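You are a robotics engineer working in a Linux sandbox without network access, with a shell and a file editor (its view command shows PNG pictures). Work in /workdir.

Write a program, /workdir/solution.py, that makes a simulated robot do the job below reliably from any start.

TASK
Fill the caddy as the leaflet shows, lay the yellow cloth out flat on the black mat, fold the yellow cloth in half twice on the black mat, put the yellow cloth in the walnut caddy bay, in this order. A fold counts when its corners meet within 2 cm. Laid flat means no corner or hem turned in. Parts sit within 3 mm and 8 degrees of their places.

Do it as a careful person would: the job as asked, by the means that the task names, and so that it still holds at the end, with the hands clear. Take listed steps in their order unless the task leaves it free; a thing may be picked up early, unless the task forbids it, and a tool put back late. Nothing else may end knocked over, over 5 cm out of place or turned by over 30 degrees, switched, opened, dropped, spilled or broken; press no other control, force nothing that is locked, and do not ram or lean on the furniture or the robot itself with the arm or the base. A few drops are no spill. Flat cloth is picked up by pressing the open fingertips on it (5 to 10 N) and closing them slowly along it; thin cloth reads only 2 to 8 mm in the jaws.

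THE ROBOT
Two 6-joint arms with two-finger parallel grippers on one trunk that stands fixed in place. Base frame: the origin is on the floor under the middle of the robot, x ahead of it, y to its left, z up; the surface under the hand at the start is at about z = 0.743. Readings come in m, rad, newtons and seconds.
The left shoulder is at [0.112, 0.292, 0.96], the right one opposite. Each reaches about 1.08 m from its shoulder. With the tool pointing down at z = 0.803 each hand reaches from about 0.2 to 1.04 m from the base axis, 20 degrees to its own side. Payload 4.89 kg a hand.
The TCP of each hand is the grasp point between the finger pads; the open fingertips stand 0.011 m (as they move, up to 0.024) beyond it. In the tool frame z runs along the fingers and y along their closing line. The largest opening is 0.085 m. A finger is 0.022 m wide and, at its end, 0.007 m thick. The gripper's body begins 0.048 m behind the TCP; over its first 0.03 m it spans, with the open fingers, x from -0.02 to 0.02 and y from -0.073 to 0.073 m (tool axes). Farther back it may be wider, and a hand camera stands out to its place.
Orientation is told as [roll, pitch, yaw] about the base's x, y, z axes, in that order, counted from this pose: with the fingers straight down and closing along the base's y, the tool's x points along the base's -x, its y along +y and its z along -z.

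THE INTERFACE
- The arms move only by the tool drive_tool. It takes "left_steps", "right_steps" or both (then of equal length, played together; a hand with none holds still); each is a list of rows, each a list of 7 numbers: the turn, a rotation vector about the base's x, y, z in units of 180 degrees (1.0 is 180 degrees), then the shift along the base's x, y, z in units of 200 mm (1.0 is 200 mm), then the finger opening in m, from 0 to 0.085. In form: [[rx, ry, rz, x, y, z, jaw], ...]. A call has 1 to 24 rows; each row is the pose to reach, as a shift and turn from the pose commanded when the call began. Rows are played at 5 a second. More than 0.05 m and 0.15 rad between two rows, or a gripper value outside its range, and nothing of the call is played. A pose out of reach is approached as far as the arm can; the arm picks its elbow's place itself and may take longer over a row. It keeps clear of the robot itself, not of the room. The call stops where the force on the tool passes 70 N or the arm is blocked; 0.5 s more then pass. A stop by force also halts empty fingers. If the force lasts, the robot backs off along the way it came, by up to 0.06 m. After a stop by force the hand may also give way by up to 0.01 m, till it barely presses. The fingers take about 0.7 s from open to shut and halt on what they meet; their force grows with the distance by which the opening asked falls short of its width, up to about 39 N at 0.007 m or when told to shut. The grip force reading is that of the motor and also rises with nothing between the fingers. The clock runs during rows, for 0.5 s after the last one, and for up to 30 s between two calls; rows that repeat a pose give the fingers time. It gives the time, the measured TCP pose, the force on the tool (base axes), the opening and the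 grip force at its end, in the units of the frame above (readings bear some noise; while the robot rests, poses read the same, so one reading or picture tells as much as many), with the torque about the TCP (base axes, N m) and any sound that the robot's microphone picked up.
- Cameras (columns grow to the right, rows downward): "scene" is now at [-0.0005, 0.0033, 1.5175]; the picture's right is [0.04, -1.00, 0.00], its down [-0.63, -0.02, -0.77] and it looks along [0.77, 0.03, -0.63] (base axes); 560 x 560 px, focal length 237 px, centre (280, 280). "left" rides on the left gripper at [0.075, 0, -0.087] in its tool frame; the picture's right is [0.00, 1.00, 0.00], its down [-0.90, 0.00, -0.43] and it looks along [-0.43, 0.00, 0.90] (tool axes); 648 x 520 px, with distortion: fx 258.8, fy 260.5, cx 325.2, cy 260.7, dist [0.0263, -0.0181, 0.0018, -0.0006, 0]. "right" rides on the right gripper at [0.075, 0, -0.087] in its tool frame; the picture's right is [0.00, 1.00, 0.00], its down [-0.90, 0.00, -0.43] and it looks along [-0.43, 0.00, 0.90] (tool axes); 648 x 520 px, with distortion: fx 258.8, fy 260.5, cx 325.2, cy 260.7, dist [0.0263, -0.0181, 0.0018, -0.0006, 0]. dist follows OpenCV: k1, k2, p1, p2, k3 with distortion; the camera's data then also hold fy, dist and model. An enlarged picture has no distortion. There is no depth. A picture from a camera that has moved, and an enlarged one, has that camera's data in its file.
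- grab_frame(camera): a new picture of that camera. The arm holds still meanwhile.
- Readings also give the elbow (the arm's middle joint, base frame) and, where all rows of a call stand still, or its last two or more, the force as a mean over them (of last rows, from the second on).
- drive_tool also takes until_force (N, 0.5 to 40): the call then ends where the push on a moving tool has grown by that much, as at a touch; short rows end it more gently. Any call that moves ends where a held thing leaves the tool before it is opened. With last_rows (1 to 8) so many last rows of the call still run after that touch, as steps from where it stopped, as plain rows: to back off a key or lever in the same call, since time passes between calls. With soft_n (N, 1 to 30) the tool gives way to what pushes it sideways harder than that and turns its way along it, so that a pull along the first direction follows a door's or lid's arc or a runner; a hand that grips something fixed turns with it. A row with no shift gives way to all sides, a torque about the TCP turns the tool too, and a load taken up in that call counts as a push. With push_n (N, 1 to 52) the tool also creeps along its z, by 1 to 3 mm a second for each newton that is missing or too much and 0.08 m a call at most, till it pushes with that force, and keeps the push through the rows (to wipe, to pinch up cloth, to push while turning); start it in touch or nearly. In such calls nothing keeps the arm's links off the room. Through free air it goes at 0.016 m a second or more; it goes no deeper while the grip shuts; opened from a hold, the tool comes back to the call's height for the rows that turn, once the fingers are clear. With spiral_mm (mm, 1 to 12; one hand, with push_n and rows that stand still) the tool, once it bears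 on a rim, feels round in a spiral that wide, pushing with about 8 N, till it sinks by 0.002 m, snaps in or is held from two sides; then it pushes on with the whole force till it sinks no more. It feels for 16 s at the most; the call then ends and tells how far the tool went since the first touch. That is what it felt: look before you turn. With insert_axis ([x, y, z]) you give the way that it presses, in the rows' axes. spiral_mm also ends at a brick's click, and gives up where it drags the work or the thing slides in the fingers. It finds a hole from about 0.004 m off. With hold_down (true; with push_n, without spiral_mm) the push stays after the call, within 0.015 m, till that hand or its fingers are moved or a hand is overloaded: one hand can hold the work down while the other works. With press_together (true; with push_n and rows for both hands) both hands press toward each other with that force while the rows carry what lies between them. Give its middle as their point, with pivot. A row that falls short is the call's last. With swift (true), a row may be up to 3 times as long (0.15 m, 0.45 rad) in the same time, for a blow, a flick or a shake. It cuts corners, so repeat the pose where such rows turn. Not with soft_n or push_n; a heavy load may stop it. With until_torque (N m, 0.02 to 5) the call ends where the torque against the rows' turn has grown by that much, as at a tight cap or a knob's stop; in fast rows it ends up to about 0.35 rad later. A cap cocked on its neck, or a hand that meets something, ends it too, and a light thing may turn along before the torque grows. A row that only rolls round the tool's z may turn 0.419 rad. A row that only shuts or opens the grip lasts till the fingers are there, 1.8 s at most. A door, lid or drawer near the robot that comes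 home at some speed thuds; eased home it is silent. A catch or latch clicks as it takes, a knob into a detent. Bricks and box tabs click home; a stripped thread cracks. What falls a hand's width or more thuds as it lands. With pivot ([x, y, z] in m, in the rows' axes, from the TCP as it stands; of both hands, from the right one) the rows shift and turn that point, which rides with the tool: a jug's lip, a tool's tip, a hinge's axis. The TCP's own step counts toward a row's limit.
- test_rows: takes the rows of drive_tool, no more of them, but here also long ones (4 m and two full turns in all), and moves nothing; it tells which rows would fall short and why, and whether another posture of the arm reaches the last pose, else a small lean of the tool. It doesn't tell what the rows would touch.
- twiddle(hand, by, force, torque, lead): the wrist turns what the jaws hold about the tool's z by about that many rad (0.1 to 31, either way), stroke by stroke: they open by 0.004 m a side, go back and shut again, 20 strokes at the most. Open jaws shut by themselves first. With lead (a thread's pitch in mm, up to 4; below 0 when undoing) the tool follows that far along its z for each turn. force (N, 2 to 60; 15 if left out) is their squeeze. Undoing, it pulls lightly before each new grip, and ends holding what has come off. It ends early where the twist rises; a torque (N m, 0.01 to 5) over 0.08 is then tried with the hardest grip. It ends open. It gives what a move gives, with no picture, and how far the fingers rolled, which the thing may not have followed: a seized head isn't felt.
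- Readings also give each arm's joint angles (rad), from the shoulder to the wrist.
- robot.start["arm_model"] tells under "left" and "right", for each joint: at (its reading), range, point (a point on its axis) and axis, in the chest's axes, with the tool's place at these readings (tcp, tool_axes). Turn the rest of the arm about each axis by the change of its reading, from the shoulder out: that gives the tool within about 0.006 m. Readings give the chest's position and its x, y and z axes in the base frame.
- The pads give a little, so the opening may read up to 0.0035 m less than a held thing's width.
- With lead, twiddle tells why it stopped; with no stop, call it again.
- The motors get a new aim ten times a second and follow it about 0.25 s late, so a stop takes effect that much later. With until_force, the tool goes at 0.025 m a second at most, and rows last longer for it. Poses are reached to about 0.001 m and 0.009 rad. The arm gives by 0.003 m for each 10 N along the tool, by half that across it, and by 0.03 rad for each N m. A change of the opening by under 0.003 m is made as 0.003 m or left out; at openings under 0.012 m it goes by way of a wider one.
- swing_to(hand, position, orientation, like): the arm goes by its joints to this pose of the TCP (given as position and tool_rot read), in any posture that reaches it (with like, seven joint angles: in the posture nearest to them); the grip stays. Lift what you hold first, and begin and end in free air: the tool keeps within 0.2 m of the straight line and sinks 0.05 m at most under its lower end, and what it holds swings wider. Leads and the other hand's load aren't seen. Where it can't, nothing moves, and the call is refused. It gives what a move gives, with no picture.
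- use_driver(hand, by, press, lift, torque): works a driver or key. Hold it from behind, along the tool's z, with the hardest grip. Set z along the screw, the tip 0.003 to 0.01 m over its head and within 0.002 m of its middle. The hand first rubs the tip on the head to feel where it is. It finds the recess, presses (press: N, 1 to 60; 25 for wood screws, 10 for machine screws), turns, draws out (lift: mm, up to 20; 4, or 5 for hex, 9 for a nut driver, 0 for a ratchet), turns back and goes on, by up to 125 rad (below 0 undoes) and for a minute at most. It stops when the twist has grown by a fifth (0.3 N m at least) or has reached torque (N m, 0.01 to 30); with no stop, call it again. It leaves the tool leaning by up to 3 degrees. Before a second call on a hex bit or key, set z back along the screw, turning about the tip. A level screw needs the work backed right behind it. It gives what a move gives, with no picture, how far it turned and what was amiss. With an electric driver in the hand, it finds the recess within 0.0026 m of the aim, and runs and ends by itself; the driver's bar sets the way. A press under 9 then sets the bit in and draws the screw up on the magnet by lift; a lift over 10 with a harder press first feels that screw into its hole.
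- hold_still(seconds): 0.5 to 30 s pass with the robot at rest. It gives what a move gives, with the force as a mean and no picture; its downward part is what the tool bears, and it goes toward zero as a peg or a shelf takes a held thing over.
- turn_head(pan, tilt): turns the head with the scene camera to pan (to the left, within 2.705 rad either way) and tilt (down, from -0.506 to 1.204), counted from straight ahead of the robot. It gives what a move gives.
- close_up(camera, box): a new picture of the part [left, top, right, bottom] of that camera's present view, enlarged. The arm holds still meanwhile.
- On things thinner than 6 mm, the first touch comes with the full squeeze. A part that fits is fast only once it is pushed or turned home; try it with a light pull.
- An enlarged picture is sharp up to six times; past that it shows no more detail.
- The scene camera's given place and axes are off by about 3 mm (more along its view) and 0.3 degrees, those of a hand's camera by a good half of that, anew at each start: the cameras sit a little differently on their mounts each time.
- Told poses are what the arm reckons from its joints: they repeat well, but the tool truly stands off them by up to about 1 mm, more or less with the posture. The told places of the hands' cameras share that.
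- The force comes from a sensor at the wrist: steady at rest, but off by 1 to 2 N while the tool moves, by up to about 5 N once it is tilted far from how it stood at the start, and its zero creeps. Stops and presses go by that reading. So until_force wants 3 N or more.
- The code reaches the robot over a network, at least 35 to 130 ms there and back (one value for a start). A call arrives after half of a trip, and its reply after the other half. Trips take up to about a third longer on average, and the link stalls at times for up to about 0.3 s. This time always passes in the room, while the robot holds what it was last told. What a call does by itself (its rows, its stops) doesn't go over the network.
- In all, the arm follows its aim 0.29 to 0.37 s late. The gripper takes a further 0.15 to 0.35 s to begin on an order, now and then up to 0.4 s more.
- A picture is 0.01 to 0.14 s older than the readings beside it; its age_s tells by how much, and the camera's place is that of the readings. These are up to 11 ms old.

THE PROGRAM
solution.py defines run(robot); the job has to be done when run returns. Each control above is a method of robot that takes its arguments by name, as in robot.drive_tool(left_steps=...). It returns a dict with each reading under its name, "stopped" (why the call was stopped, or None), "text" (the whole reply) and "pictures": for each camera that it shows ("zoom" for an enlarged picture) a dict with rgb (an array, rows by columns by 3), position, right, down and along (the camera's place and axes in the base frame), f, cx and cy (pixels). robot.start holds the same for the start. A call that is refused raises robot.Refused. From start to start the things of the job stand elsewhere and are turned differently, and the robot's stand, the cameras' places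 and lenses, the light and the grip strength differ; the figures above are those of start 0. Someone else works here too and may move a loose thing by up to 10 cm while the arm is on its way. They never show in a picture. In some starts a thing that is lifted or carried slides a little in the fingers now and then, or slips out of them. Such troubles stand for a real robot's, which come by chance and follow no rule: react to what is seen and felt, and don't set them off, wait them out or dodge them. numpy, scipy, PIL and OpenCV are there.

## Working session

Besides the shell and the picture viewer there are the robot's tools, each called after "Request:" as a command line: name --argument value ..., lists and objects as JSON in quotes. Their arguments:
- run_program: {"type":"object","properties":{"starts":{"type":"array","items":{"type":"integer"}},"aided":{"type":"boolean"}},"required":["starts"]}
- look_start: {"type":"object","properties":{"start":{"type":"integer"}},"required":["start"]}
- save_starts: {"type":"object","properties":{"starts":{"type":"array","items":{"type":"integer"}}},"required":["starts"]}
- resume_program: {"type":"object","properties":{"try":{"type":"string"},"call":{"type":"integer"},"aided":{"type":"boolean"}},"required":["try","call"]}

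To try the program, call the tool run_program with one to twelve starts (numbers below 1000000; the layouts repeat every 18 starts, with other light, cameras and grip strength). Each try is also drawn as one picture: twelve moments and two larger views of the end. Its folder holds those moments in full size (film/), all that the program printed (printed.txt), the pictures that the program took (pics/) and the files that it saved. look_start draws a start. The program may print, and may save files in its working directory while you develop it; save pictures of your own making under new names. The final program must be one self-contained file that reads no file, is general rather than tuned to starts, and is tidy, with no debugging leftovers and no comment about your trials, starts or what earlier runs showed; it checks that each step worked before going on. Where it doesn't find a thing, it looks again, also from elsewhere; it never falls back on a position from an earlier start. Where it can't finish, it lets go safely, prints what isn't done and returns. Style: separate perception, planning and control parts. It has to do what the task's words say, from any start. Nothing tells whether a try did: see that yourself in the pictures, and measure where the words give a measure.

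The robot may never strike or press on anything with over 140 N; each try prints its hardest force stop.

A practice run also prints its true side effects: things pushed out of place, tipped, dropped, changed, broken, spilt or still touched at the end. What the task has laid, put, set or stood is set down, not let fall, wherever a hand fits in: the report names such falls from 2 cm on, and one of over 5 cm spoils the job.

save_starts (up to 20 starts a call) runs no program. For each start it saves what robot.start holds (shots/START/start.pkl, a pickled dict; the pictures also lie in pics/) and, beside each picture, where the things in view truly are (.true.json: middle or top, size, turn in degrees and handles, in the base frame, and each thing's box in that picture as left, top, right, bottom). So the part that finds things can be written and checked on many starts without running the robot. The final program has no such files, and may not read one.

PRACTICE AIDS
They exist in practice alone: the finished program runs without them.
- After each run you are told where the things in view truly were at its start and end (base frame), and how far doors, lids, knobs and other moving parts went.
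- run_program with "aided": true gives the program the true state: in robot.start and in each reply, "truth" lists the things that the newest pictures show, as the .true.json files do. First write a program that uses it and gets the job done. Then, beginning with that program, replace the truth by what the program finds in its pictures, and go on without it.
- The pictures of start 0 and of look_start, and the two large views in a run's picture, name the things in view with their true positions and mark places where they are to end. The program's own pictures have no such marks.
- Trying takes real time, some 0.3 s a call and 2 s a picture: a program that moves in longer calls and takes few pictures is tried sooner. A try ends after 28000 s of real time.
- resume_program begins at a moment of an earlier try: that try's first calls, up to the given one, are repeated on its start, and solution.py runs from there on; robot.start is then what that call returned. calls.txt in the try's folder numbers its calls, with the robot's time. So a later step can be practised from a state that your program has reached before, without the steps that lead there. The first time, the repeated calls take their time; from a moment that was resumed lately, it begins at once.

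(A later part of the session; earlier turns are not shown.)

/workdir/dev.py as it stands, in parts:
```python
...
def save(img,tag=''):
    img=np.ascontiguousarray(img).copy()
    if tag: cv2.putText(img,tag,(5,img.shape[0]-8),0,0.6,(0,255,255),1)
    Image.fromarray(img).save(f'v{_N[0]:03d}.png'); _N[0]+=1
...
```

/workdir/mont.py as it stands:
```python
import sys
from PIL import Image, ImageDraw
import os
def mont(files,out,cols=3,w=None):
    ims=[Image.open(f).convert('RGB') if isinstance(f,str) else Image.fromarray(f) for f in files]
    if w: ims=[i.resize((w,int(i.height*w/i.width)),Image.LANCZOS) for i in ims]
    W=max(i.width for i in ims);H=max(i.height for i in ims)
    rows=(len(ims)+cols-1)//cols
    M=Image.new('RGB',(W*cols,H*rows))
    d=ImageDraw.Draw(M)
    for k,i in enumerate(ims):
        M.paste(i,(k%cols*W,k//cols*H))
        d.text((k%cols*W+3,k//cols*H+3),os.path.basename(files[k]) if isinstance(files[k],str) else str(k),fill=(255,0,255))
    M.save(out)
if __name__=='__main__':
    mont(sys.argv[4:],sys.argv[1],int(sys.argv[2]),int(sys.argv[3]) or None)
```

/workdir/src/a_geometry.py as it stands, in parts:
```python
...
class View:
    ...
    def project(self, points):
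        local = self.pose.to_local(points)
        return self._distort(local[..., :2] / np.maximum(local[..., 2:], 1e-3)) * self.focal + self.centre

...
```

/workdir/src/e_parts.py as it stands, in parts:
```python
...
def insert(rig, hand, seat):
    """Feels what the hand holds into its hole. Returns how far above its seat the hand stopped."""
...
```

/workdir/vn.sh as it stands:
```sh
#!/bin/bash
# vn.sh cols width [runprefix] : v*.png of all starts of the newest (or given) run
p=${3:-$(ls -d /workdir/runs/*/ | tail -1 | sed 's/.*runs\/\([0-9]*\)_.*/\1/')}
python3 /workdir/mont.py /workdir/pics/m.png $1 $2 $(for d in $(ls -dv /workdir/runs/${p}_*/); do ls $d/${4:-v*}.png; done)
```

```bash
cd /workdir; cat src/b1_kit.py src/d_survey.py; ./vn.sh 5 300 019 'v00*'; ls runs/019_start0
```

```text
# =============================================================================
# What the things of the job look like, and where the leaflet puts the parts
# =============================================================================

TABLE_Z = 0.740
MAT_Z = 0.743
MAT_SIDE = 0.37
CADDY_Z = 0.774
CADDY_SIZE = (0.324, 0.220)
HOLE_DEPTH = 0.016
BAY_Z = 0.746
BAY_CENTRE = (-0.056, 0.0)
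BAY_SIZE = (0.196, 0.204)
LEAFLET_SIZE = (0.193, 0.42, 0.265)
PEN_SOCKET = (0.066, 0.0, 0.008)
CLOTH_SIDE = 0.30

# Colours are mixtures of (share, mean, spread) in redness, blueness and log brightness against the table nearby.
MAT_DARKER = 0.5
GROUND = {
    "table": [(0.75, (0.0, 0.0, 0.0), (0.025, 0.02, 0.12)), (0.25, (0.05, -0.02, -0.25), (0.08, 0.04, 0.4))],
    "mat": [(0.8, (0.0, 0.0, -0.5), (0.016, 0.016, 0.11)), (0.2, (0.0, 0.0, -0.9), (0.03, 0.03, 0.45))],
}
PAINTS = {
    "amber": [(0.7, (0.45, -0.82, -0.44), (0.06, 0.2, 0.35)), (0.3, (0.22, -0.36, -0.4), (0.1, 0.13, 0.4))],
    "beech": [(1.0, (0.19, -0.32, 0.17), (0.04, 0.05, 0.25))],
    "black": [(0.8, (-0.03, 0.0, -0.8), (0.04, 0.04, 0.4)), (0.2, (-0.02, 0.01, 0.3), (0.04, 0.04, 0.45))],
    "blue": [(1.0, (-0.31, 0.44, -0.33), (0.11, 0.14, 0.35))],
    "cork": [(1.0, (0.25, -0.43, -0.07), (0.04, 0.06, 0.32))],
    "felt": [(1.0, (-0.05, -0.06, -0.4), (0.06, 0.05, 0.25))],
    "green": [(1.0, (-0.47, -0.28, 0.08), (0.11, 0.07, 0.28))],
    "lid": [(0.4, (-0.08, -0.24, 0.05), (0.09, 0.11, 0.25)), (0.4, (-0.37, -0.22, -0.25), (0.08, 0.05, 0.22)),
            (0.2, (-0.05, -0.01, 0.62), (0.05, 0.06, 0.3))],
    "mint": [(1.0, (-0.13, -0.12, 0.12), (0.04, 0.04, 0.3))],
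    "olive": [(0.7, (-0.1, -0.45, -0.45), (0.06, 0.07, 0.27)), (0.3, (-0.16, -0.24, -0.43), (0.06, 0.08, 0.25))],
    "pine": [(1.0, (0.09, -0.26, 0.43), (0.04, 0.04, 0.25))],
    "umber": [(0.6, (0.15, -0.18, -1.1), (0.06, 0.05, 0.35)), (0.4, (0.03, -0.07, -0.5), (0.07, 0.04, 0.4))],
    "white": [(0.55, (-0.03, -0.06, 0.3), (0.04, 0.04, 0.3)), (0.45, (0.04, -0.15, 0.25), (0.04, 0.04, 0.3))],
    "cloth": [(0.7, (0.19, -0.95, 0.4), (0.04, 0.07, 0.25)), (0.3, (0.18, -0.78, 0.0), (0.06, 0.17, 0.55))],
    "walnut": [(1.0, (0.2, -0.22, -0.25), (0.035, 0.04, 0.3))],
}


@dataclass(frozen=True)
class Kind:
    """A kind of thing that stands on the origin of its frame.

    profile: from the foot up, (height, size of the section there, paint of the band below), in mm; a round section
    has one size and a square one two. hold: the height at which it is gripped, and bite: how far the fingertips
    reach beyond that point.
    """
    name: str
    profile: tuple
    top: str
    hold: float = 0.0
    bite: float = 0.0

    @property
    def height(self):
        return self.profile[-1][0] / 1000

    @property
    def is_round(self):
        return len(self.profile[0][1]) == 1

    def size_at(self, height):
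        heights, sizes = [row[0] for row in self.profile], np.array([row[1] for row in self.profile])
        return np.array([np.interp(height * 1000, heights, column) for column in sizes.T]) / 1000


OIL = Kind("oil bottle", ((0, (34,), "amber"), (23.5, (34,), "amber"), (56, (34,), "white"), (62, (34,), "amber"),
                          (73, (18.5,), "amber"), (88, (18.5,), "black")), "black", 0.045, 0.015)
SOAP = Kind("soap bottle", ((0, (28,), "white"), (23, (28,), "white"), (48, (28,), "mint"), (54, (28,), "white"),
                            (66, (18,), "white"), (80, (18.4,), "green")), "green", 0.038, 0.015)
PEN = Kind("pen", ((0, (13,), "white"), (58, (13,), "white"), (58.1, (14,), "blue"), (88, (14,), "blue")), "blue", 0.070, 0.014)
CORK = Kind("cork block", ((0, (22, 50), "cork"), (46, (22, 50), "cork")), "cork", 0.033, 0.013)
TIN = Kind("wax tin", ((0, (44.5,), "olive"), (26, (44.5,), "olive"), (26.1, (45.6,), "olive"), (36, (45.6,), "olive")),
           "lid", 0.029, 0.010)
APPLICATOR = Kind("applicator", ((0, (35,), "felt"), (14, (35,), "felt"), (21, (35,), "beech"), (28, (20,), "beech"),
                                 (41, (25.4,), "beech"), (50, (21,), "beech")), "beech", 0.040, 0.012)
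STICK = Kind("filler stick", ((0, (13, 13), "umber"), (52, (13, 13), "umber")), "umber", 0.038, 0.014)
HOLDER = Kind("pen holder", ((0, (170, 44), "pine"), (24, (170, 44), "pine")), "pine")


@dataclass(frozen=True)
class Hole:
    """A hole in the caddy's own frame (x toward its back), and the kind of part that belongs in it."""
    kind: Kind
    centre: tuple
    size: tuple


HOLES = (  # in the order of the leaflet's steps
    Hole(OIL, (0.1281, 0.0764), (0.035,)),
    Hole(SOAP, (0.1300, 0.0202), (0.029,)),
    Hole(CORK, (0.1340, -0.0763), (0.023, 0.051)),
    Hole(PEN, (0.1340, -0.0280), (0.014,)),
    Hole(APPLICATOR, (0.0779, 0.0202), (0.036,)),
    Hole(TIN, (0.0779, 0.0775), (0.0455,)),
    Hole(STICK, (0.0739, -0.0241), (0.014, 0.014)),
    Hole(STICK, (0.0739, -0.0571), (0.014, 0.014)),
    Hole(STICK, (0.0739, -0.0901), (0.014, 0.014)),
)


# =============================================================================
# The job, first stage: finding the fixed things and calibrating the cameras
# =============================================================================

TRAVEL_Z = 0.92


class Unfinished(Exception):
    """A step could not be done."""


@dataclass
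class Bench:
    """The level poses of the things that stay where they are."""
    mat: Pose
    caddy: Pose
    leaflet: Pose


def rest_pose(hand):
    """A pose beside the work, out of the scene camera's way."""
    return Pose(np.array([0.48, 0.5 * OUTWARD[hand], 1.06]), tool_axes())


def risen(rig, hand, z):
    """The hand's pose raised to at least this height."""
    here = rig.aim[hand]
    return rig.arm[hand].leaning(at_height(here.p, max(here.p[2], z)), *yaw_and_lean(here.axes), spare=0.003)


def step_aside(rig, *hands):
    hands = [hand for hand in hands if dist(rig.aim[hand].p, rest_pose(hand).p) > 0.01]
    if hands:
        rig.move({hand: [risen(rig, hand, TRAVEL_Z), rest_pose(hand)] for hand in hands}, speed=0.24)


def balance_on_mat(view, mat):
    """The gains that make the mat grey in this picture."""
    pixels = view.project(mat.to_base(Grid.around((0, 0), MAT_SIDE / 2 - 0.02, 0.01).points(MAT_Z)))
    return grey_gain(sample(view.rgb.astype(np.float32), pixels[view.shows(pixels)]))


def find_bench(rig):
    """Finds mat, caddy and leaflet with the scene camera, turning the head if one of them is not seen."""
    pan, tilt = rig.reading["head pan, tilt"]
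    for glance in (None, (0.0, 0.8), (0.3, 0.7), (-0.3, 0.7), (0.0, 1.0), (pan, tilt)):
        if glance:
            rig.turn_head(*glance)
        view = rig.zoom("scene", corners_of((0.8, 0.0), (0.9, 1.0), TABLE_Z))
        mat = find_mat(view)
        if mat is None:
            continue
        view.gain = rig.gains["scene"] = balance_on_mat(view, mat)
        caddy, leaflet = find_caddy(view), find_leaflet(view, mat)
        if caddy is not None and leaflet is not None:
            return Bench(mat, caddy, leaflet)
    raise Unfinished("the mat, the caddy or the leaflet was not found")


def calibrate(rig, bench):
    """Looks at the caddy's holes and the mat's edges from all round, and fits the cameras' mounts to that."""
    holes = bench.caddy.to_base([0.06, 0.0, CADDY_Z + 0.11])
    corner = bench.mat.to_base([-0.06, 0.06, MAT_Z + 0.25])
    whole_caddy = bench.caddy.to_base(corners_of((0, 0), CADDY_SIZE, CADDY_Z))
    whole_mat = bench.mat.to_base(corners_of((0, 0), (MAT_SIDE, MAT_SIDE), MAT_Z))
    scene = rig.zoom("scene", np.vstack([whole_caddy, whole_mat]), margin=6)
    views = {"mat": [scene], "caddy": [scene]}
    for yaw in (-2.2, -0.9, 0.0, 0.9, 2.2):
        rig.move({RIGHT: rig.arm[RIGHT].leaning(holes, yaw), LEFT: rig.arm[LEFT].leaning(corner, yaw - 0.4)}, settle=2)
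        views["caddy"].append(rig.zoom(RIGHT, whole_caddy, margin=10))
        views["mat"].append(rig.zoom(LEFT, whole_mat, margin=10))
    rig.move({RIGHT: rig.arm[RIGHT].leaning(bench.mat.to_base([-0.04, -0.1, MAT_Z + 0.28]), 0.0),
              LEFT: rest_pose(LEFT)}, settle=2)
    both = rig.zoom(RIGHT, np.vstack([whole_caddy, whole_mat]))
    sightings = [(view, "mat", *mat_outline(bench.mat, view.pose.p)) for view in views["mat"] + [both]]
    sightings += [(view, "caddy", *caddy_outline(HOLES)) for view in views["caddy"] + [both]]
    poses, rig.errors, shares = adjust(sightings, *first_fit(sightings, {"mat": bench.mat, "caddy": bench.caddy}))
    bench.mat, bench.caddy = poses["mat"], poses["caddy"]
    rig.gains[LEFT] = balance_on_mat(views["mat"][3], bench.mat)
    rig.gains[RIGHT] = balance_on_mat(both, bench.mat)
    return shares


def set_up(rig):
    """Finds the fixed things, with the cameras calibrated on them."""
    for _ in range(3):
        step_aside(rig, *HANDS)
        rig.errors = {}
        bench = find_bench(rig)
        shares = calibrate(rig, bench)
        note('calibrated', shares=np.round(shares, 2))
        if np.median(shares) > 0.8:
            step_aside(rig, *HANDS)
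            behind = bench.mat.to_base(corners_of((0.3, -0.03), (0.4, 0.8), TABLE_Z))
            bench.leaflet = find_leaflet(rig.zoom("scene", behind), bench.mat) or bench.leaflet
            note('bench', mat=bench.mat.p, caddy=bench.caddy.p, leaflet=bench.leaflet.p, yaw=np.degrees(bearing(bench.leaflet.axes[:, 0])))
            return bench
    raise Unfinished("the cameras could not be calibrated on the mat and the caddy")
calls.txt
film
film.png
h000.png
h001.png
h002.png
h004.png
h006.png
h007.png
h009.png
h011.png
h013.png
h015.png
log.txt
n000_relief.pkl
n001_relief.pkl
n002_relief.pkl
n003_relief.pkl
n004_relief.pkl
n005_relief.pkl
n006_relief.pkl
n007_relief.pkl
n008_relief.pkl
n009_relief.pkl
pics
printed.txt
solution.py
v000.png
v001.png
v002.png
v003.png
v004.png
v005.png
v006.png
v007.png
v008.png
v009.png
v010.png
v011.png
v012.png
v013.png
v014.png
v015.png
```

```bash
cd /workdir; python3 mont.py pics/m.png 6 260 runs/019_start0/v*.png; python3 mont.py pics/m2.png 6 260 runs/019_start3/v*.png; grep '>>' runs/019_start0/log.txt | cut -c1-260
```

```text
>> calibrated {'shares': array([1.  , 1.  , 1.  , 1.  , 1.  , 1.  , 0.97, 0.84, 0.99, 1.  , 1.  , 1.  , 1.  , 0.98])}
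>> bench {'mat': array([0.6631, 0.0138, 0.    ]), 'caddy': array([ 0.6571, -0.3056,  0.    ]), 'leaflet': array([ 1.0111, -0.0322,  0.    ]), 'yaw': np.float64(-2.0)}
>> 0 relief 0.17 [5.3, 5.7, 9.8, 12.8, 13.9] {'cost': None} [[0.529, 0.411, 0.741], [0.563, 0.317, 0.741], [0.535, 0.358, 0.789], [0.609, 0.491, 0.741]]
>> pinch {'hand': 'left', 'w': 0.0027, 'dz': np.float64(4.0), 'flaw': np.float64(7.9)}
>> 1 relief 0.28 [1.1, 5.5] {'cost': None} [[0.629, 0.007, 0.747], [0.722, -0.025, 0.747], [0.533, 0.133, 0.743], [0.569, 0.233, 0.817]]
>> pinch {'hand': 'right', 'w': 0.0019, 'dz': np.float64(4.0), 'flaw': np.float64(2.3)}
>> 2 relief 0.31 [2.8, 6.4] {'cost': np.float64(9.346996711135143)} [[0.622, 0.046, 0.75], [0.563, -0.2, 0.794], [0.66, -0.055, 0.744], [0.728, 0.12, 0.748]]
>> pinch {'hand': 'left', 'w': 0.0076, 'dz': np.float64(4.8), 'flaw': np.float64(8.0)}
>> stretched {'span': 0.28051095377466856, 'w': [0.0015, 0.0019], 'way': -1}
>> 3 relief 0.57 [1.5, 2.3, 3.3, 4.4] {'cost': np.float64(9.189210989436575)} [[0.637, 0.12, 0.753], [0.547, -0.137, 0.744], [0.773, -0.035, 0.745], [0.706, 0.165, 0.744]]
>> pinch {'hand': 'left', 'w': 0.0019, 'dz': np.float64(3.0), 'flaw': np.float64(2.9)}
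>> pinch {'hand': 'right', 'w': 0.0015, 'dz': np.float64(4.4), 'flaw': np.float64(4.6)}
>> stretched {'span': 0.19161423778802195, 'w': [0.0019, 0.0015], 'way': 1}
>> 4 relief 0.72 [0.9, 4.7, 5.2, 5.2, 5.4] {'cost': None} [[0.519, -0.079, 0.744], [0.793, -0.088, 0.747], [0.775, 0.13, 0.744], [0.523, 0.146, 0.753]]
>> pinch {'hand': 'left', 'w': 0.0019, 'dz': np.float64(3.0), 'flaw': np.float64(2.0)}
>> 5 relief 0.45 [1.1, 6.1, 8.0] {'cost': np.float64(7.641791078442441)} [[0.647, 0.06, 0.744], [0.662, -0.118, 0.744], [0.677, 0.042, 0.749], [0.55, 0.219, 0.795]]
>> pinch {'hand': 'right', 'w': 0.0072, 'dz': np.float64(4.5), 'flaw': np.float64(2.5)}
>> stretched {'span': 0.3617274059076383, 'w': [0.0019, 0.0019], 'way': -1}
>> 6 relief 0.45 [4.3, 4.9, 5.0] {'cost': np.float64(8.429476799653733)} [[0.698, 0.042, 0.744], [0.563, -0.128, 0.744], [0.73, 0.011, 0.744], [0.55, 0.222, 0.74]]
>> pinch {'hand': 'right', 'w': 0.0049, 'dz': np.float64(4.2), 'flaw': np.float64(6.8)}
>> stretched {'span': 0.23715554578924639, 'w': [0.0019, 0.0019], 'way': 1}
>> 7 relief 0.75 [0.9, 1.9, 3.6, 3.6, 4.3] {'cost': np.float64(7.572636478314219)} [[0.542, 0.13, 0.746], [0.534, -0.143, 0.743], [0.793, -0.114, 0.744], [0.763, 0.144, 0.744]]
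>> pinch {'hand': 'left', 'w': 0.0019, 'dz': np.float64(3.0), 'flaw': np.float64(3.1)}
>> pinch {'hand': 'right', 'w': 0.0015, 'dz': np.float64(4.2), 'flaw': np.float64(2.3)}
>> stretched {'span': 0.2154820568253626, 'w': [0.0019, 0.0011], 'way': 1}
>> 8 relief 0.86 [1.8, 2.9, 3.5, 5.0] {'cost': np.float64(8.12892050863946)} [[0.776, 0.138, 0.744], [0.517, 0.139, 0.744], [0.508, -0.144, 0.744], [0.745, -0.105, 0.744]]
>> pinch {'hand': 'left', 'w': 0.0019, 'dz': np.float64(3.3), 'flaw': np.float64(4.9)}
>> pinch {'hand': 'right', 'w': 0.0072, 'dz': np.float64(3.9), 'flaw': np.float64(3.0)}
>> stretched {'span': 0.2100320990449276, 'w': [0.0019, 0.0019], 'way': -1}
>> 9 relief 0.86 [1.7, 3.7, 4.7, 5.5] {'cost': None} [[0.817, 0.157, 0.744], [0.549, 0.131, 0.744], [0.538, -0.104, 0.744], [0.815, -0.13, 0.751]]
>> pinch {'hand': 'right', 'w': 0.0019, 'dz': np.float64(4.0), 'flaw': np.float64(2.9)}
```

View /workdir/pics/m.png

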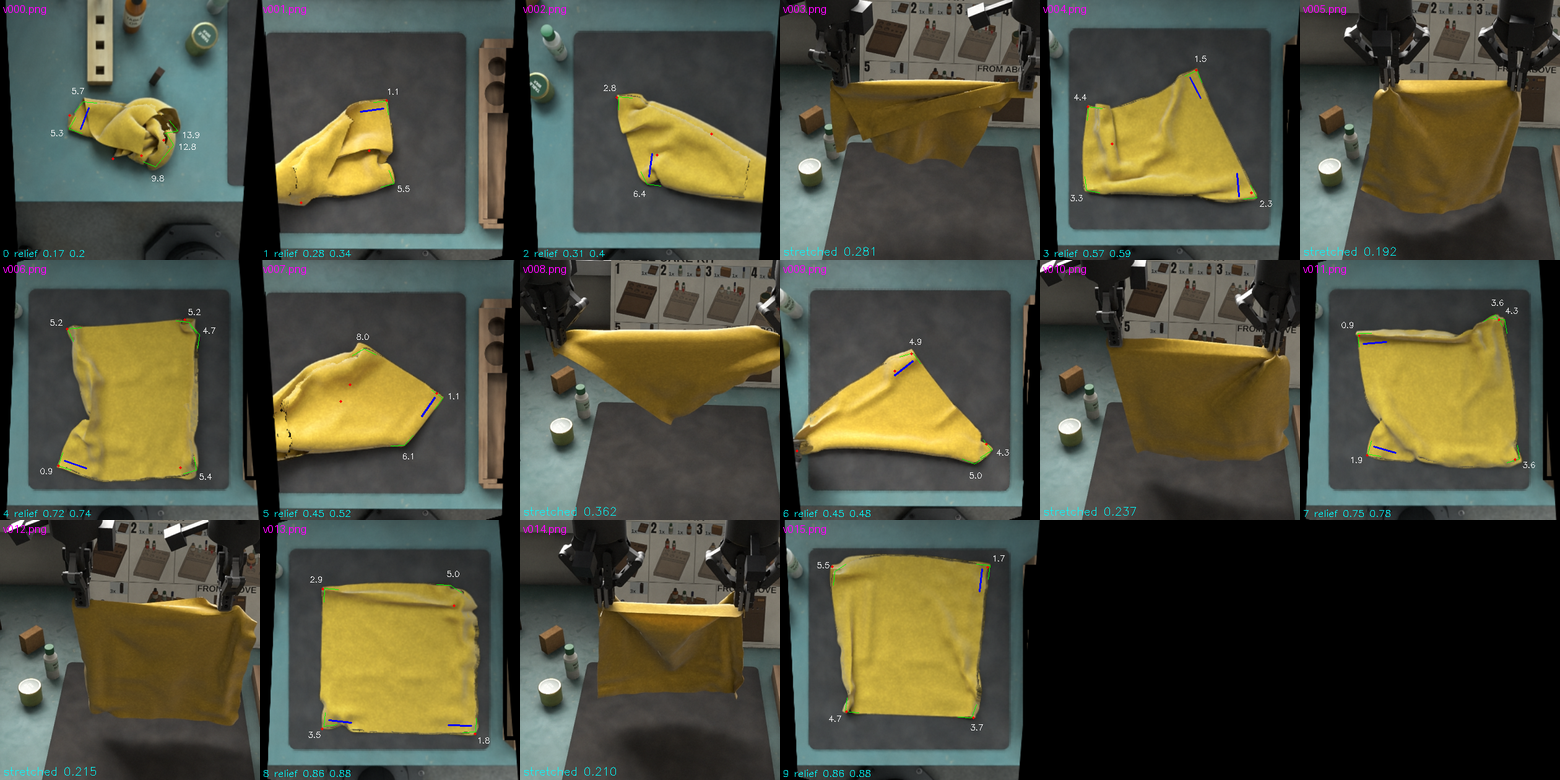

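View /workdir/pics/m2.png

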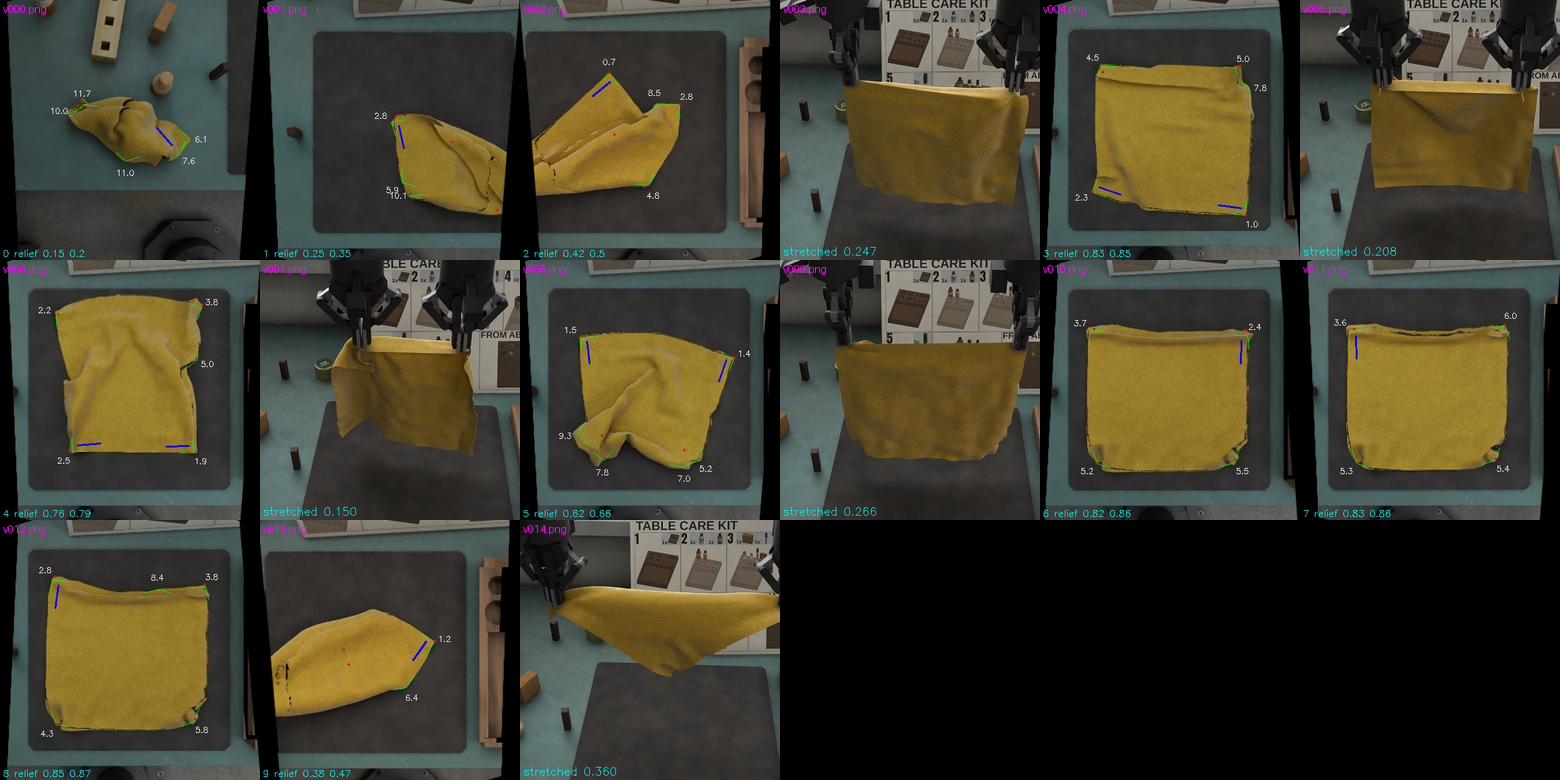

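```bash
cd /workdir; cat > t_z.py <<'EOF'
import sys; sys.path.insert(0,'/workdir')
from dev import *
def crop(v,p,h,px=380):
    q=v.project(np.array(p)+h*np.array([[1,1,0],[-1,-1,0],[1,-1,0],[-1,1,0]])); c=q.mean(0); r=int(np.ptp(q,axis=0).max()/2)
    im=cv2.getRectSubPix(v.rgb,(2*r,2*r),tuple(map(float,c))); return cv2.resize(im,(px,px),interpolation=cv2.INTER_CUBIC)
views,c,h,b,cl=pickle.load(open(sys.argv[1],'rb'))
print(cl)
rows=[np.hstack([crop(v,p,0.045) for p in cl['own_corners']]) for v in views]
Image.fromarray(np.vstack(rows)).save('pics/m.png')
EOF
python3 t_z.py runs/019_start3/n006_relief.pkl; grep '>>' runs/019_start3/log.txt | cut -c1-220 | sed -n 8,24p
```

```text
{'name': 'yellow cloth', 'centre': [0.655, 0.02, 0.747], 'corners': [[0.532, -0.106, 0.745], [0.771, -0.125, 0.745], [0.775, 0.16, 0.755], [0.525, 0.149, 0.744]], 'top_z': 0.77, 'own_corners': [[0.525, 0.149, 0.744], [0.532, -0.106, 0.745], [0.771, -0.125, 0.745], [0.773, 0.155, 0.744]], 'lies_open': 0.86}
>> pinch {'hand': 'right', 'w': 0.002, 'dz': np.float64(3.2), 'flaw': np.float64(1.6)}
>> stretched {'span': 0.24741763895771385, 'w': [0.002, 0.002], 'way': 1}
>> 3 relief 0.83 [1.0, 2.3, 4.5, 5.0, 7.8] {'cost': np.float64(6.137823558023612)} [[0.547, 0.158, 0.744], [0.504, -0.126, 0.744], [0.778, -0.115, 0.744], [0.768, 0.139, 0.744]]
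>> pinch {'hand': 'left', 'w': 0.002, 'dz': np.float64(3.5), 'flaw': np.float64(3.5)}
>> pinch {'hand': 'right', 'w': 0.0056, 'dz': np.float64(3.7), 'flaw': np.float64(2.2)}
>> stretched {'span': 0.20792242333511707, 'w': [0.002, 0.002], 'way': -1}
>> 4 relief 0.76 [1.9, 2.2, 2.5, 3.8, 5.0] {'cost': np.float64(7.729376020221939)} [[0.548, 0.126, 0.744], [0.545, -0.093, 0.744], [0.816, -0.119, 0.749], [0.8, 0.147, 0.743]]
>> pinch {'hand': 'left', 'w': 0.0048, 'dz': np.float64(3.6), 'flaw': np.float64(4.2)}
>> pinch {'hand': 'right', 'w': 0.002, 'dz': np.float64(3.9), 'flaw': np.float64(3.3)}
>> stretched {'span': 0.14957232396200343, 'w': [0.002, 0.002], 'way': -1}
>> 5 relief 0.62 [1.4, 1.5, 5.2, 7.0, 7.8, 9.3] {'cost': np.float64(6.087824802892656)} [[0.577, 0.103, 0.746], [0.549, -0.049, 0.747], [0.721, -0.141, 0.744], [0.759, 0.144, 0.744]]
>> pinch {'hand': 'left', 'w': 0.002, 'dz': np.float64(3.4), 'flaw': np.float64(2.7)}
>> pinch {'hand': 'right', 'w': 0.002, 'dz': np.float64(3.2), 'flaw': np.float64(2.5)}
>> stretched {'span': 0.26626134919305966, 'w': [0.002, 0.002], 'way': 1}
>> 6 relief 0.82 [2.4, 3.7, 5.2, 5.5] {'cost': None} [[0.525, 0.149, 0.744], [0.532, -0.106, 0.745], [0.771, -0.125, 0.745], [0.773, 0.155, 0.744]]
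>> pinch {'hand': 'right', 'w': 0.0, 'dz': np.float64(3.1), 'flaw': np.float64(3.9)}
>> 7 relief 0.83 [3.6, 5.3, 5.4, 6.0] {'cost': None} [[0.525, 0.149, 0.744], [0.534, -0.107, 0.748], [0.781, -0.123, 0.744], [0.773, 0.155, 0.744]]
```

View /workdir/pics/m.png

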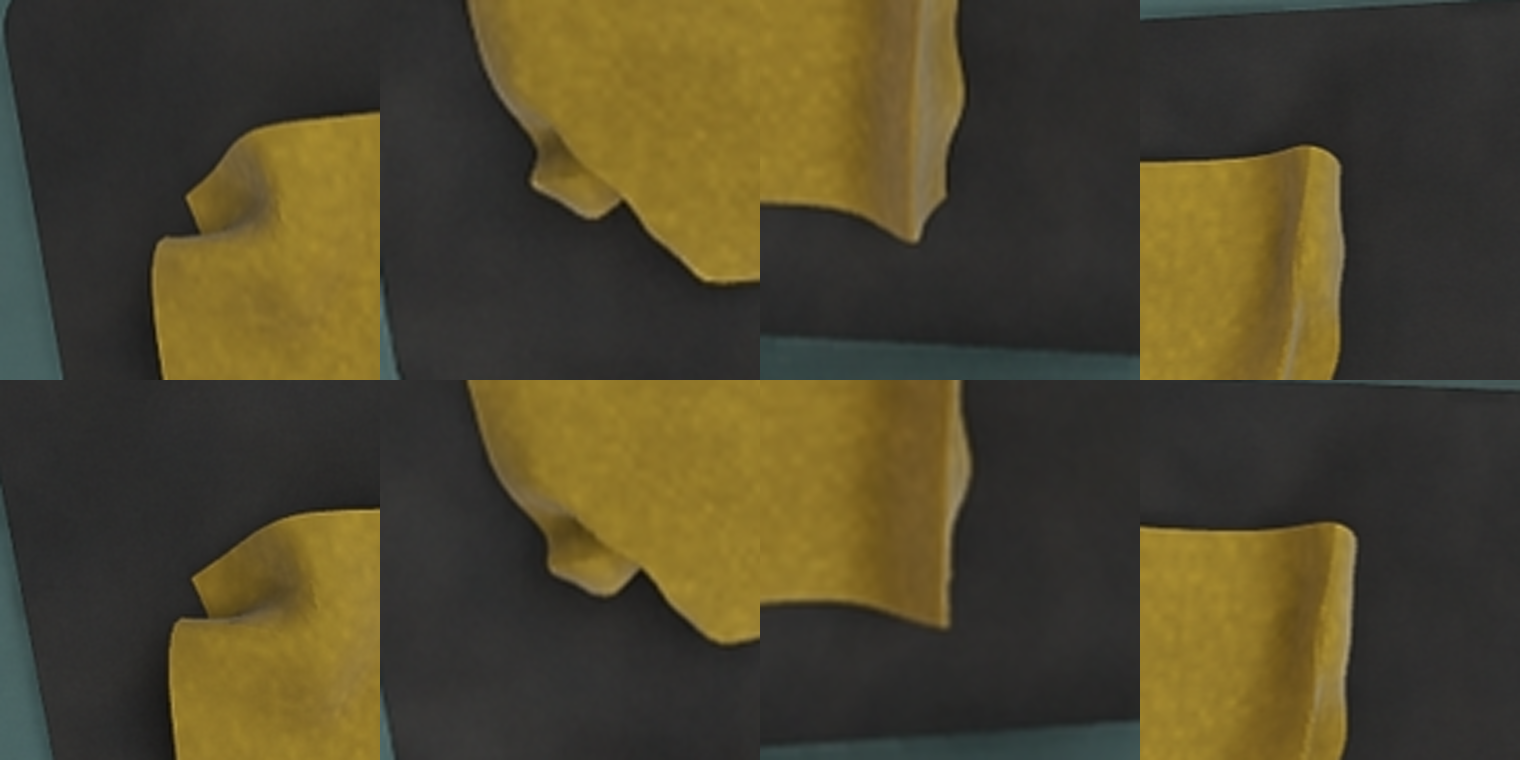

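```bash
cd /workdir; grep -n -B3 -A1 '>> 6 relief' runs/019_start3/log.txt | cut -c1-250; tail -3 runs/019_start3/calls.txt | cut -c1-200; grep -n -B2 '>> [89] relief' runs/019_start0/log.txt | cut -c1-150;  grep -n -B1 '>> 3 relief' runs/019_start3/log.txt | cut -c1-150; cat cl2.py | head -80; cat lg.sh; sed -n 1,110p src/b9_plan_parts.py
```

```text
149-#128 close_up real 0.9 t=None {'camera': 'left', 'box': [156, 3, 508, 286]}
150-#129 drive_tool real 1.6 t=298.1 {} | left n=5 [0.6122, -0.0059, 1.1073] [0.136, -0.002, -1.578] w=0.0853 g=0.0 F=[-0.1, 0.3, 0.1]
151-#130 close_up real 1.0 t=None {'camera': 'left', 'box': [136, 5, 488, 287]}
152:>> 6 relief 0.82 [2.4, 3.7, 5.2, 5.5] {'cost': None} [[0.525, 0.149, 0.744], [0.532, -0.106, 0.745], [0.771, -0.125, 0.745], [0.773, 0.155, 0.744]]
153-#131 drive_tool real 3.7 t=302.3 {} | left n=14 [0.4798, 0.5005, 1.0599] [0.002, -0.002, -0.004] w=0.0853 g=0.0 F=[0.8, -0.6, 0.1]
174 407.9 s drive_tool
175 409.8 s drive_tool
176 411.1 s drive_tool
180-#155 drive_tool real 1.5 t=359.0 {} | left n=5 [0.6159, -0.0047, 1.1081] [0.132, 0.0, -1.564] w=0.0847 g=0.2 F=[0.8, -0.1, -0.1]
181-#156 close_up real 0.9 t=None {'camera': 'left', 'box': [136, 2, 488, 284]}
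182:>> 8 relief 0.86 [1.8, 2.9, 3.5, 5.0] {'cost': np.float64(8.12892050863946)} [[0.776, 0.138, 0.744], [0.517, 0.139, 0.744], [0.508, -0.144, 0.744]
--
205-#176 drive_tool real 1.4 t=412.0 {} | left n=5 [0.7118, -0.0049, 1.1085] [-0.127, -0.002, -1.571] w=0.0851 g=0.1 F=[-0.4, -0.1, 0.6]
206-#177 close_up real 0.8 t=None {'camera': 'left', 'box': [156, 2, 506, 283]}
207:>> 9 relief 0.86 [1.7, 3.7, 4.7, 5.5] {'cost': None} [[0.817, 0.157, 0.744], [0.549, 0.131, 0.744], [0.538, -0.104, 0.744], [0.815, -0.13, 0.751]]
78-#69 close_up real 1.1 t=None {'camera': 'left', 'box': [141, 5, 491, 286]}
79:>> 3 relief 0.83 [1.0, 2.3, 4.5, 5.0, 7.8] {'cost': np.float64(6.137823558023612)} [[0.547, 0.158, 0.744], [0.504, -0.126, 0.744], [0.778, -0.115, 
from cl1 import *
class C2(CX):
    def __init__(s,robot):
        super().__init__(robot); s.held={}
    def pose_for(s,h,spot,inward,w,z=ZM,prefer=None,lean=0.0):
        """closing along inward; lean only about the closing line"""
        arm=s.g.arm[h]; best=None
        for yaw in (bearing(inward)+np.pi/2,bearing(inward)-np.pi/2):
            side=heading(yaw); side=side*np.sign(side@heading(arm.azimuth(at_height(spot,z))))
            for t in np.arange(0,0.8,0.05):
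                ax=tool_axes(yaw,side*t+lean); q=Pose(at_height(spot,z+0.011*np.sin(t))-ax[:,2]*fingertip_reach(w),ax)
                if arm.spare(q)>0.006:
                    c=t+0.1*abs(wrap(yaw-(prefer if prefer is not None else -OUTWARD[h]*np.pi/2)))
                    if best is None or c<best[0]: best=(c,q)
                    break
        return best[1]
    def grab(s,T,w=0.04,N=7,rows=6,high=0.1):
        g=s.g
        g.move({h:[risen(g,h,q.p[2]+high),q.raised(high),q.raised(0.02)] for h,q in T.items()},jaw=w)
        for h,q in T.items():
            g.move({h:q.raised(-0.012)},speed=0.025,until_force=4)
            a=g.aim[h]
            g.play({h:[(a,w)]*2+[(a,x) for x in np.linspace(w,0,rows+1)[1:]]+[(a,0)]*2},push_n=N)
            log('>> grab',h,g.width(h),g.pose(h).p-q.p)
    def pinch2(s,tg,w=0.04,**k):
        T={h:s.pose_for(h,sp,inw,w,prefer=(t[0] if t else None)) for h,(sp,inw,*t) in tg.items()}
        for h,(sp,inw,*t) in tg.items(): s.held[h]=wrap(bearing(inw)-yaw_and_lean(T[h].axes)[0])
        s.grab(T,w,**k)
    def two(s,c,ang,L,z,inw,lean=(0,0)):
        """ang: bearing right->left; inw: {hand: bearing of inward direction}"""
        return {h:s.P(h,at_height(np.array(c[:2])+heading(ang)*OUTWARD[h]*L/2,z),inw[h]-s.held[h],lean) for h in HANDS}
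    def inwards(s,way,spread=np.pi/4):
        """way=+1: laid away from robot (cloth trails toward -x)"""
        return {h:bearing([-way*np.cos(spread),-OUTWARD[h]*np.sin(spread)]) for h in HANDS}
    def lift2(s,way,spread=np.pi/4,z=1.07):
        g=s.g; a,b=g.aim[LEFT].p,g.aim[RIGHT].p; L=min(dist(a,b),0.24)
        g.move({h:risen(g,h,0.85) for h in HANDS})
        g.move(s.two(s.m,np.pi/2,L,z,s.inwards(way,spread)),speed=0.2)
        return s.stretch(0.2)-0.004
    def lay2(s,L,way,spread=np.pi/4,end=0.125,path=((-0.17,1.07),(-0.15,1.03),(0.0,0.88),(0.075,0.80)),speed=0.15,zend=0.772):
        W=[s.two(s.m[:2]+[way*dx,0],np.pi/2,L,z,s.inwards(way,spread)) for dx,z in (*path,(end,zend))]
        s.g.move(seq(W),speed=speed)
    def letgo(s,*hs,w=0.04,press=None,z=ZM):
        g=s.g
        if press:
            for h in hs:
                a=g.aim[h]; g.move({h:a.at_z(z+0.002+0.024)},speed=0.05,until_force=10); a=g.aim[h]
                g.play({h:[(a,0)]*3+[(a,x) for x in np.linspace(0,w,9)[1:]]+[(a,w)]*2},push_n=press)
        else: g.set_jaws(hs,w,3)
        g.move({h:g.aim[h].raised(0.08) for h in hs})
    def relief(s,tag='',h=RIGHT,park=True):
        g=s.g; m=s.m; area=corners_of(m[:2],(0.44,0.44),ZM); V=[]
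        for dx in(-0.06,0.06):
            g.move({h:[risen(g,h,1.0),s.P(h,[m[0]+dx,m[1]+0.03*OUTWARD[h],1.06],0,(0.1 if dx<0 else -0.05,0))]},settle=2)
            V.append(g.zoom(h,area))
        pickle.dump((V,s.cl(),m),open(f'rel{dev._N[0]}.pkl','wb'))
        v=V[0]; gr=Grid.around(m,0.24,0.001); o=gr.rectify(v,v.rgb,ZM)[::-1,::-1].copy()
        for k,c in enumerate(s.C()):
            q=tuple(int(x) for x in 479-gr.to_pixels(v.on_plane(v.project(c),ZM))); cv2.circle(o,q,2,(255,0,0),-1); cv2.putText(o,str(k),q,0,0.6,(0,255,255),1)
        save(o,f"{tag} {s.cl()['lies_open']}"); log('>>',tag,s.C().tolist(),s.cl()['lies_open'],s.cl()['top_z'])
        return s.C()
#!/bin/bash
# lg.sh rundir : compact event log
grep -E '>>|STOP' runs/$1/log.txt | sed -E "s/np.float64\(([-0-9.e]{1,6})[-0-9e]*\)/\1/g; s/'//g; s/true-est/d/g; s/hand: //; s/name: //; s/^>> //; s/ real [0-9.]+//; s/ +/ /g" | cut -c1-${2:-170}


# =============================================================================
# Planning: clearances, routes and grasps
# =============================================================================

class Body:
    """Convex pieces that move as one."""

    def __init__(self, pieces):
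        self.pieces = pieces
        self.corners = np.concatenate(pieces)
        self.faces = [np.unique(spatial.ConvexHull(piece).equations.round(6), axis=0) for piece in pieces]

    def gap(self, pose, points, limit=0.03):
        """How near the nearest of these points is to the body at this pose, up to a limit."""
        corners = pose.to_base(self.corners)
        near = np.all((points > corners.min(0) - limit) & (points < corners.max(0) + limit), axis=1)
        local = pose.to_local(points[near])
        for piece, faces in zip(self.pieces, self.faces):
            close = local[np.all((local > piece.min(0) - limit) & (local < piece.max(0) + limit), axis=1)]
            if len(close):
                limit = min(limit, float((close @ faces[:, :3].T + faces[:, 3]).max(1).min()))
                if limit <= 0:
                    break
        return limit

    def lowest(self, pose):
        return float(pose.to_base(self.corners)[:, 2].min())


@functools.lru_cache(maxsize=None)
def hand_body(jaw):
    return Body(hand_pieces(jaw))


def loaded_hand_body(jaw, kind, held):
    """The hand with a thing of this kind at the pose held in the tool frame."""
    return Body(hand_pieces(jaw) + [held.to_base(np.concatenate(pieces_of(kind)))])


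def furniture_points(bench):
    """Points on the caddy and the leaflet."""
    top = Grid.around((0, 0), max(CADDY_SIZE) / 2, 0.005).points(CADDY_Z).reshape(-1, 3)
    top = top[np.all(np.abs(top[:, :2]) <= np.array(CADDY_SIZE) / 2, axis=1)
              & np.any(np.abs(top[:, :2] - BAY_CENTRE) >= np.array(BAY_SIZE) / 2, axis=1)]
    rims = [rim(centre, size, CADDY_Z, 0.004, 0)[0] for centre, size in (((0, 0), CADDY_SIZE), (BAY_CENTRE, BAY_SIZE))]
    depth, width, height = np.array(LEAFLET_SIZE) + (0.02, 0.024, 0.005)
    sheet = [rim((0, 0), (0.03 + (depth - 0.03) * (1 - share), width), TABLE_Z + height * share, 0.009, 0)[0]
             for share in np.linspace(0, 1, 30)]
    return np.vstack([bench.caddy.to_base(np.vstack([top, *rims])), bench.leaflet.to_base(np.vstack(sheet))])


class World:
    """What is known of the table: the fixed things, the loose ones, the parts set in, and points on all else."""

    def __init__(self, bench):
        self.bench = bench
        self.loose, self.seated, self.empty_holes = [], [], list(HOLES)
        self.leftover = np.zeros((0, 3))

    def seat(self, part, hole):
        self.loose = [thing for thing in self.loose if thing is not part]
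        self.seated.append(part)
        self.empty_holes.remove(hole)

    def move_caddy(self, pose):
        for part in self.seated:
            part.pose = pose @ self.bench.caddy.inverse() @ part.pose
        self.bench.caddy = pose

    def obstacles(self, but=None):
        things = [thing.points() for thing in self.loose + self.seated if thing is not but]
        return np.vstack([furniture_points(self.bench), self.leftover, *things])


def room(arm, body, pose, obstacles):
    """The clearance of a hand and its wrist at a pose; negative where the arm can't take it."""
    spare, *joints = arm.posture(pose)
    if spare <= 0.002:
        return -1.0
    high = obstacles[obstacles[:, 2] > min(joint[2] for joint in joints) - 0.1]
    wrist = min((np.linalg.norm(high - joint, axis=1).min(initial=1.0) for joint in joints)) - 0.07
    return min(body.gap(pose, obstacles), wrist, *(joint[2] - MAT_Z - 0.07 for joint in joints))


def route(arm, body, start, goal, obstacles, bench, lift=0.0):
    """Poses that lead up, across and down to above the goal, as low as is clear; None where there are none."""
    lobby = bench.mat.to_base([-0.06, 0.0, 0.0])
    detours = [[], [Pose(np.array([min(start.p[0], lobby[0]), start.p[1], 0.0]), start.axes)],
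               [Pose(np.array([min(goal.p[0], lobby[0]), goal.p[1], 0.0]), goal.axes)]]
    detours.append(detours[1] + detours[2])
    for floor, detour in itertools.product(MAT_Z + np.array([0.025, 0.05, 0.075, 0.11, 0.16]), detours):
        stops = [pose.raised(max(floor - body.lowest(pose), extra)) for pose, extra in ((start, lift), (goal, 0.0))]
        stops[1:1] = [pose.raised(floor - body.lowest(pose)) for pose in detour]
        steps = (pose for a, b in zip(stops, stops[1:])
                 for pose in [a] + arm.between(a, b, 1 + int(dist(a.p, b.p) / 0.02 + dist(arm.angles(a), arm.angles(b)) / 0.2)))
        if all(room(arm, body, pose, obstacles) > 0.012 and body.lowest(pose) > MAT_Z + 0.012 for pose in steps):
            return stops
    return None


@dataclass
class Grasp:
    """A way to hold a part: the tool's pose in the part's frame, the width held, and the part's turn as the jaws shut."""
    tool: Pose
    width: float
    skew: float = 0.0

    def on(self, pose):
```

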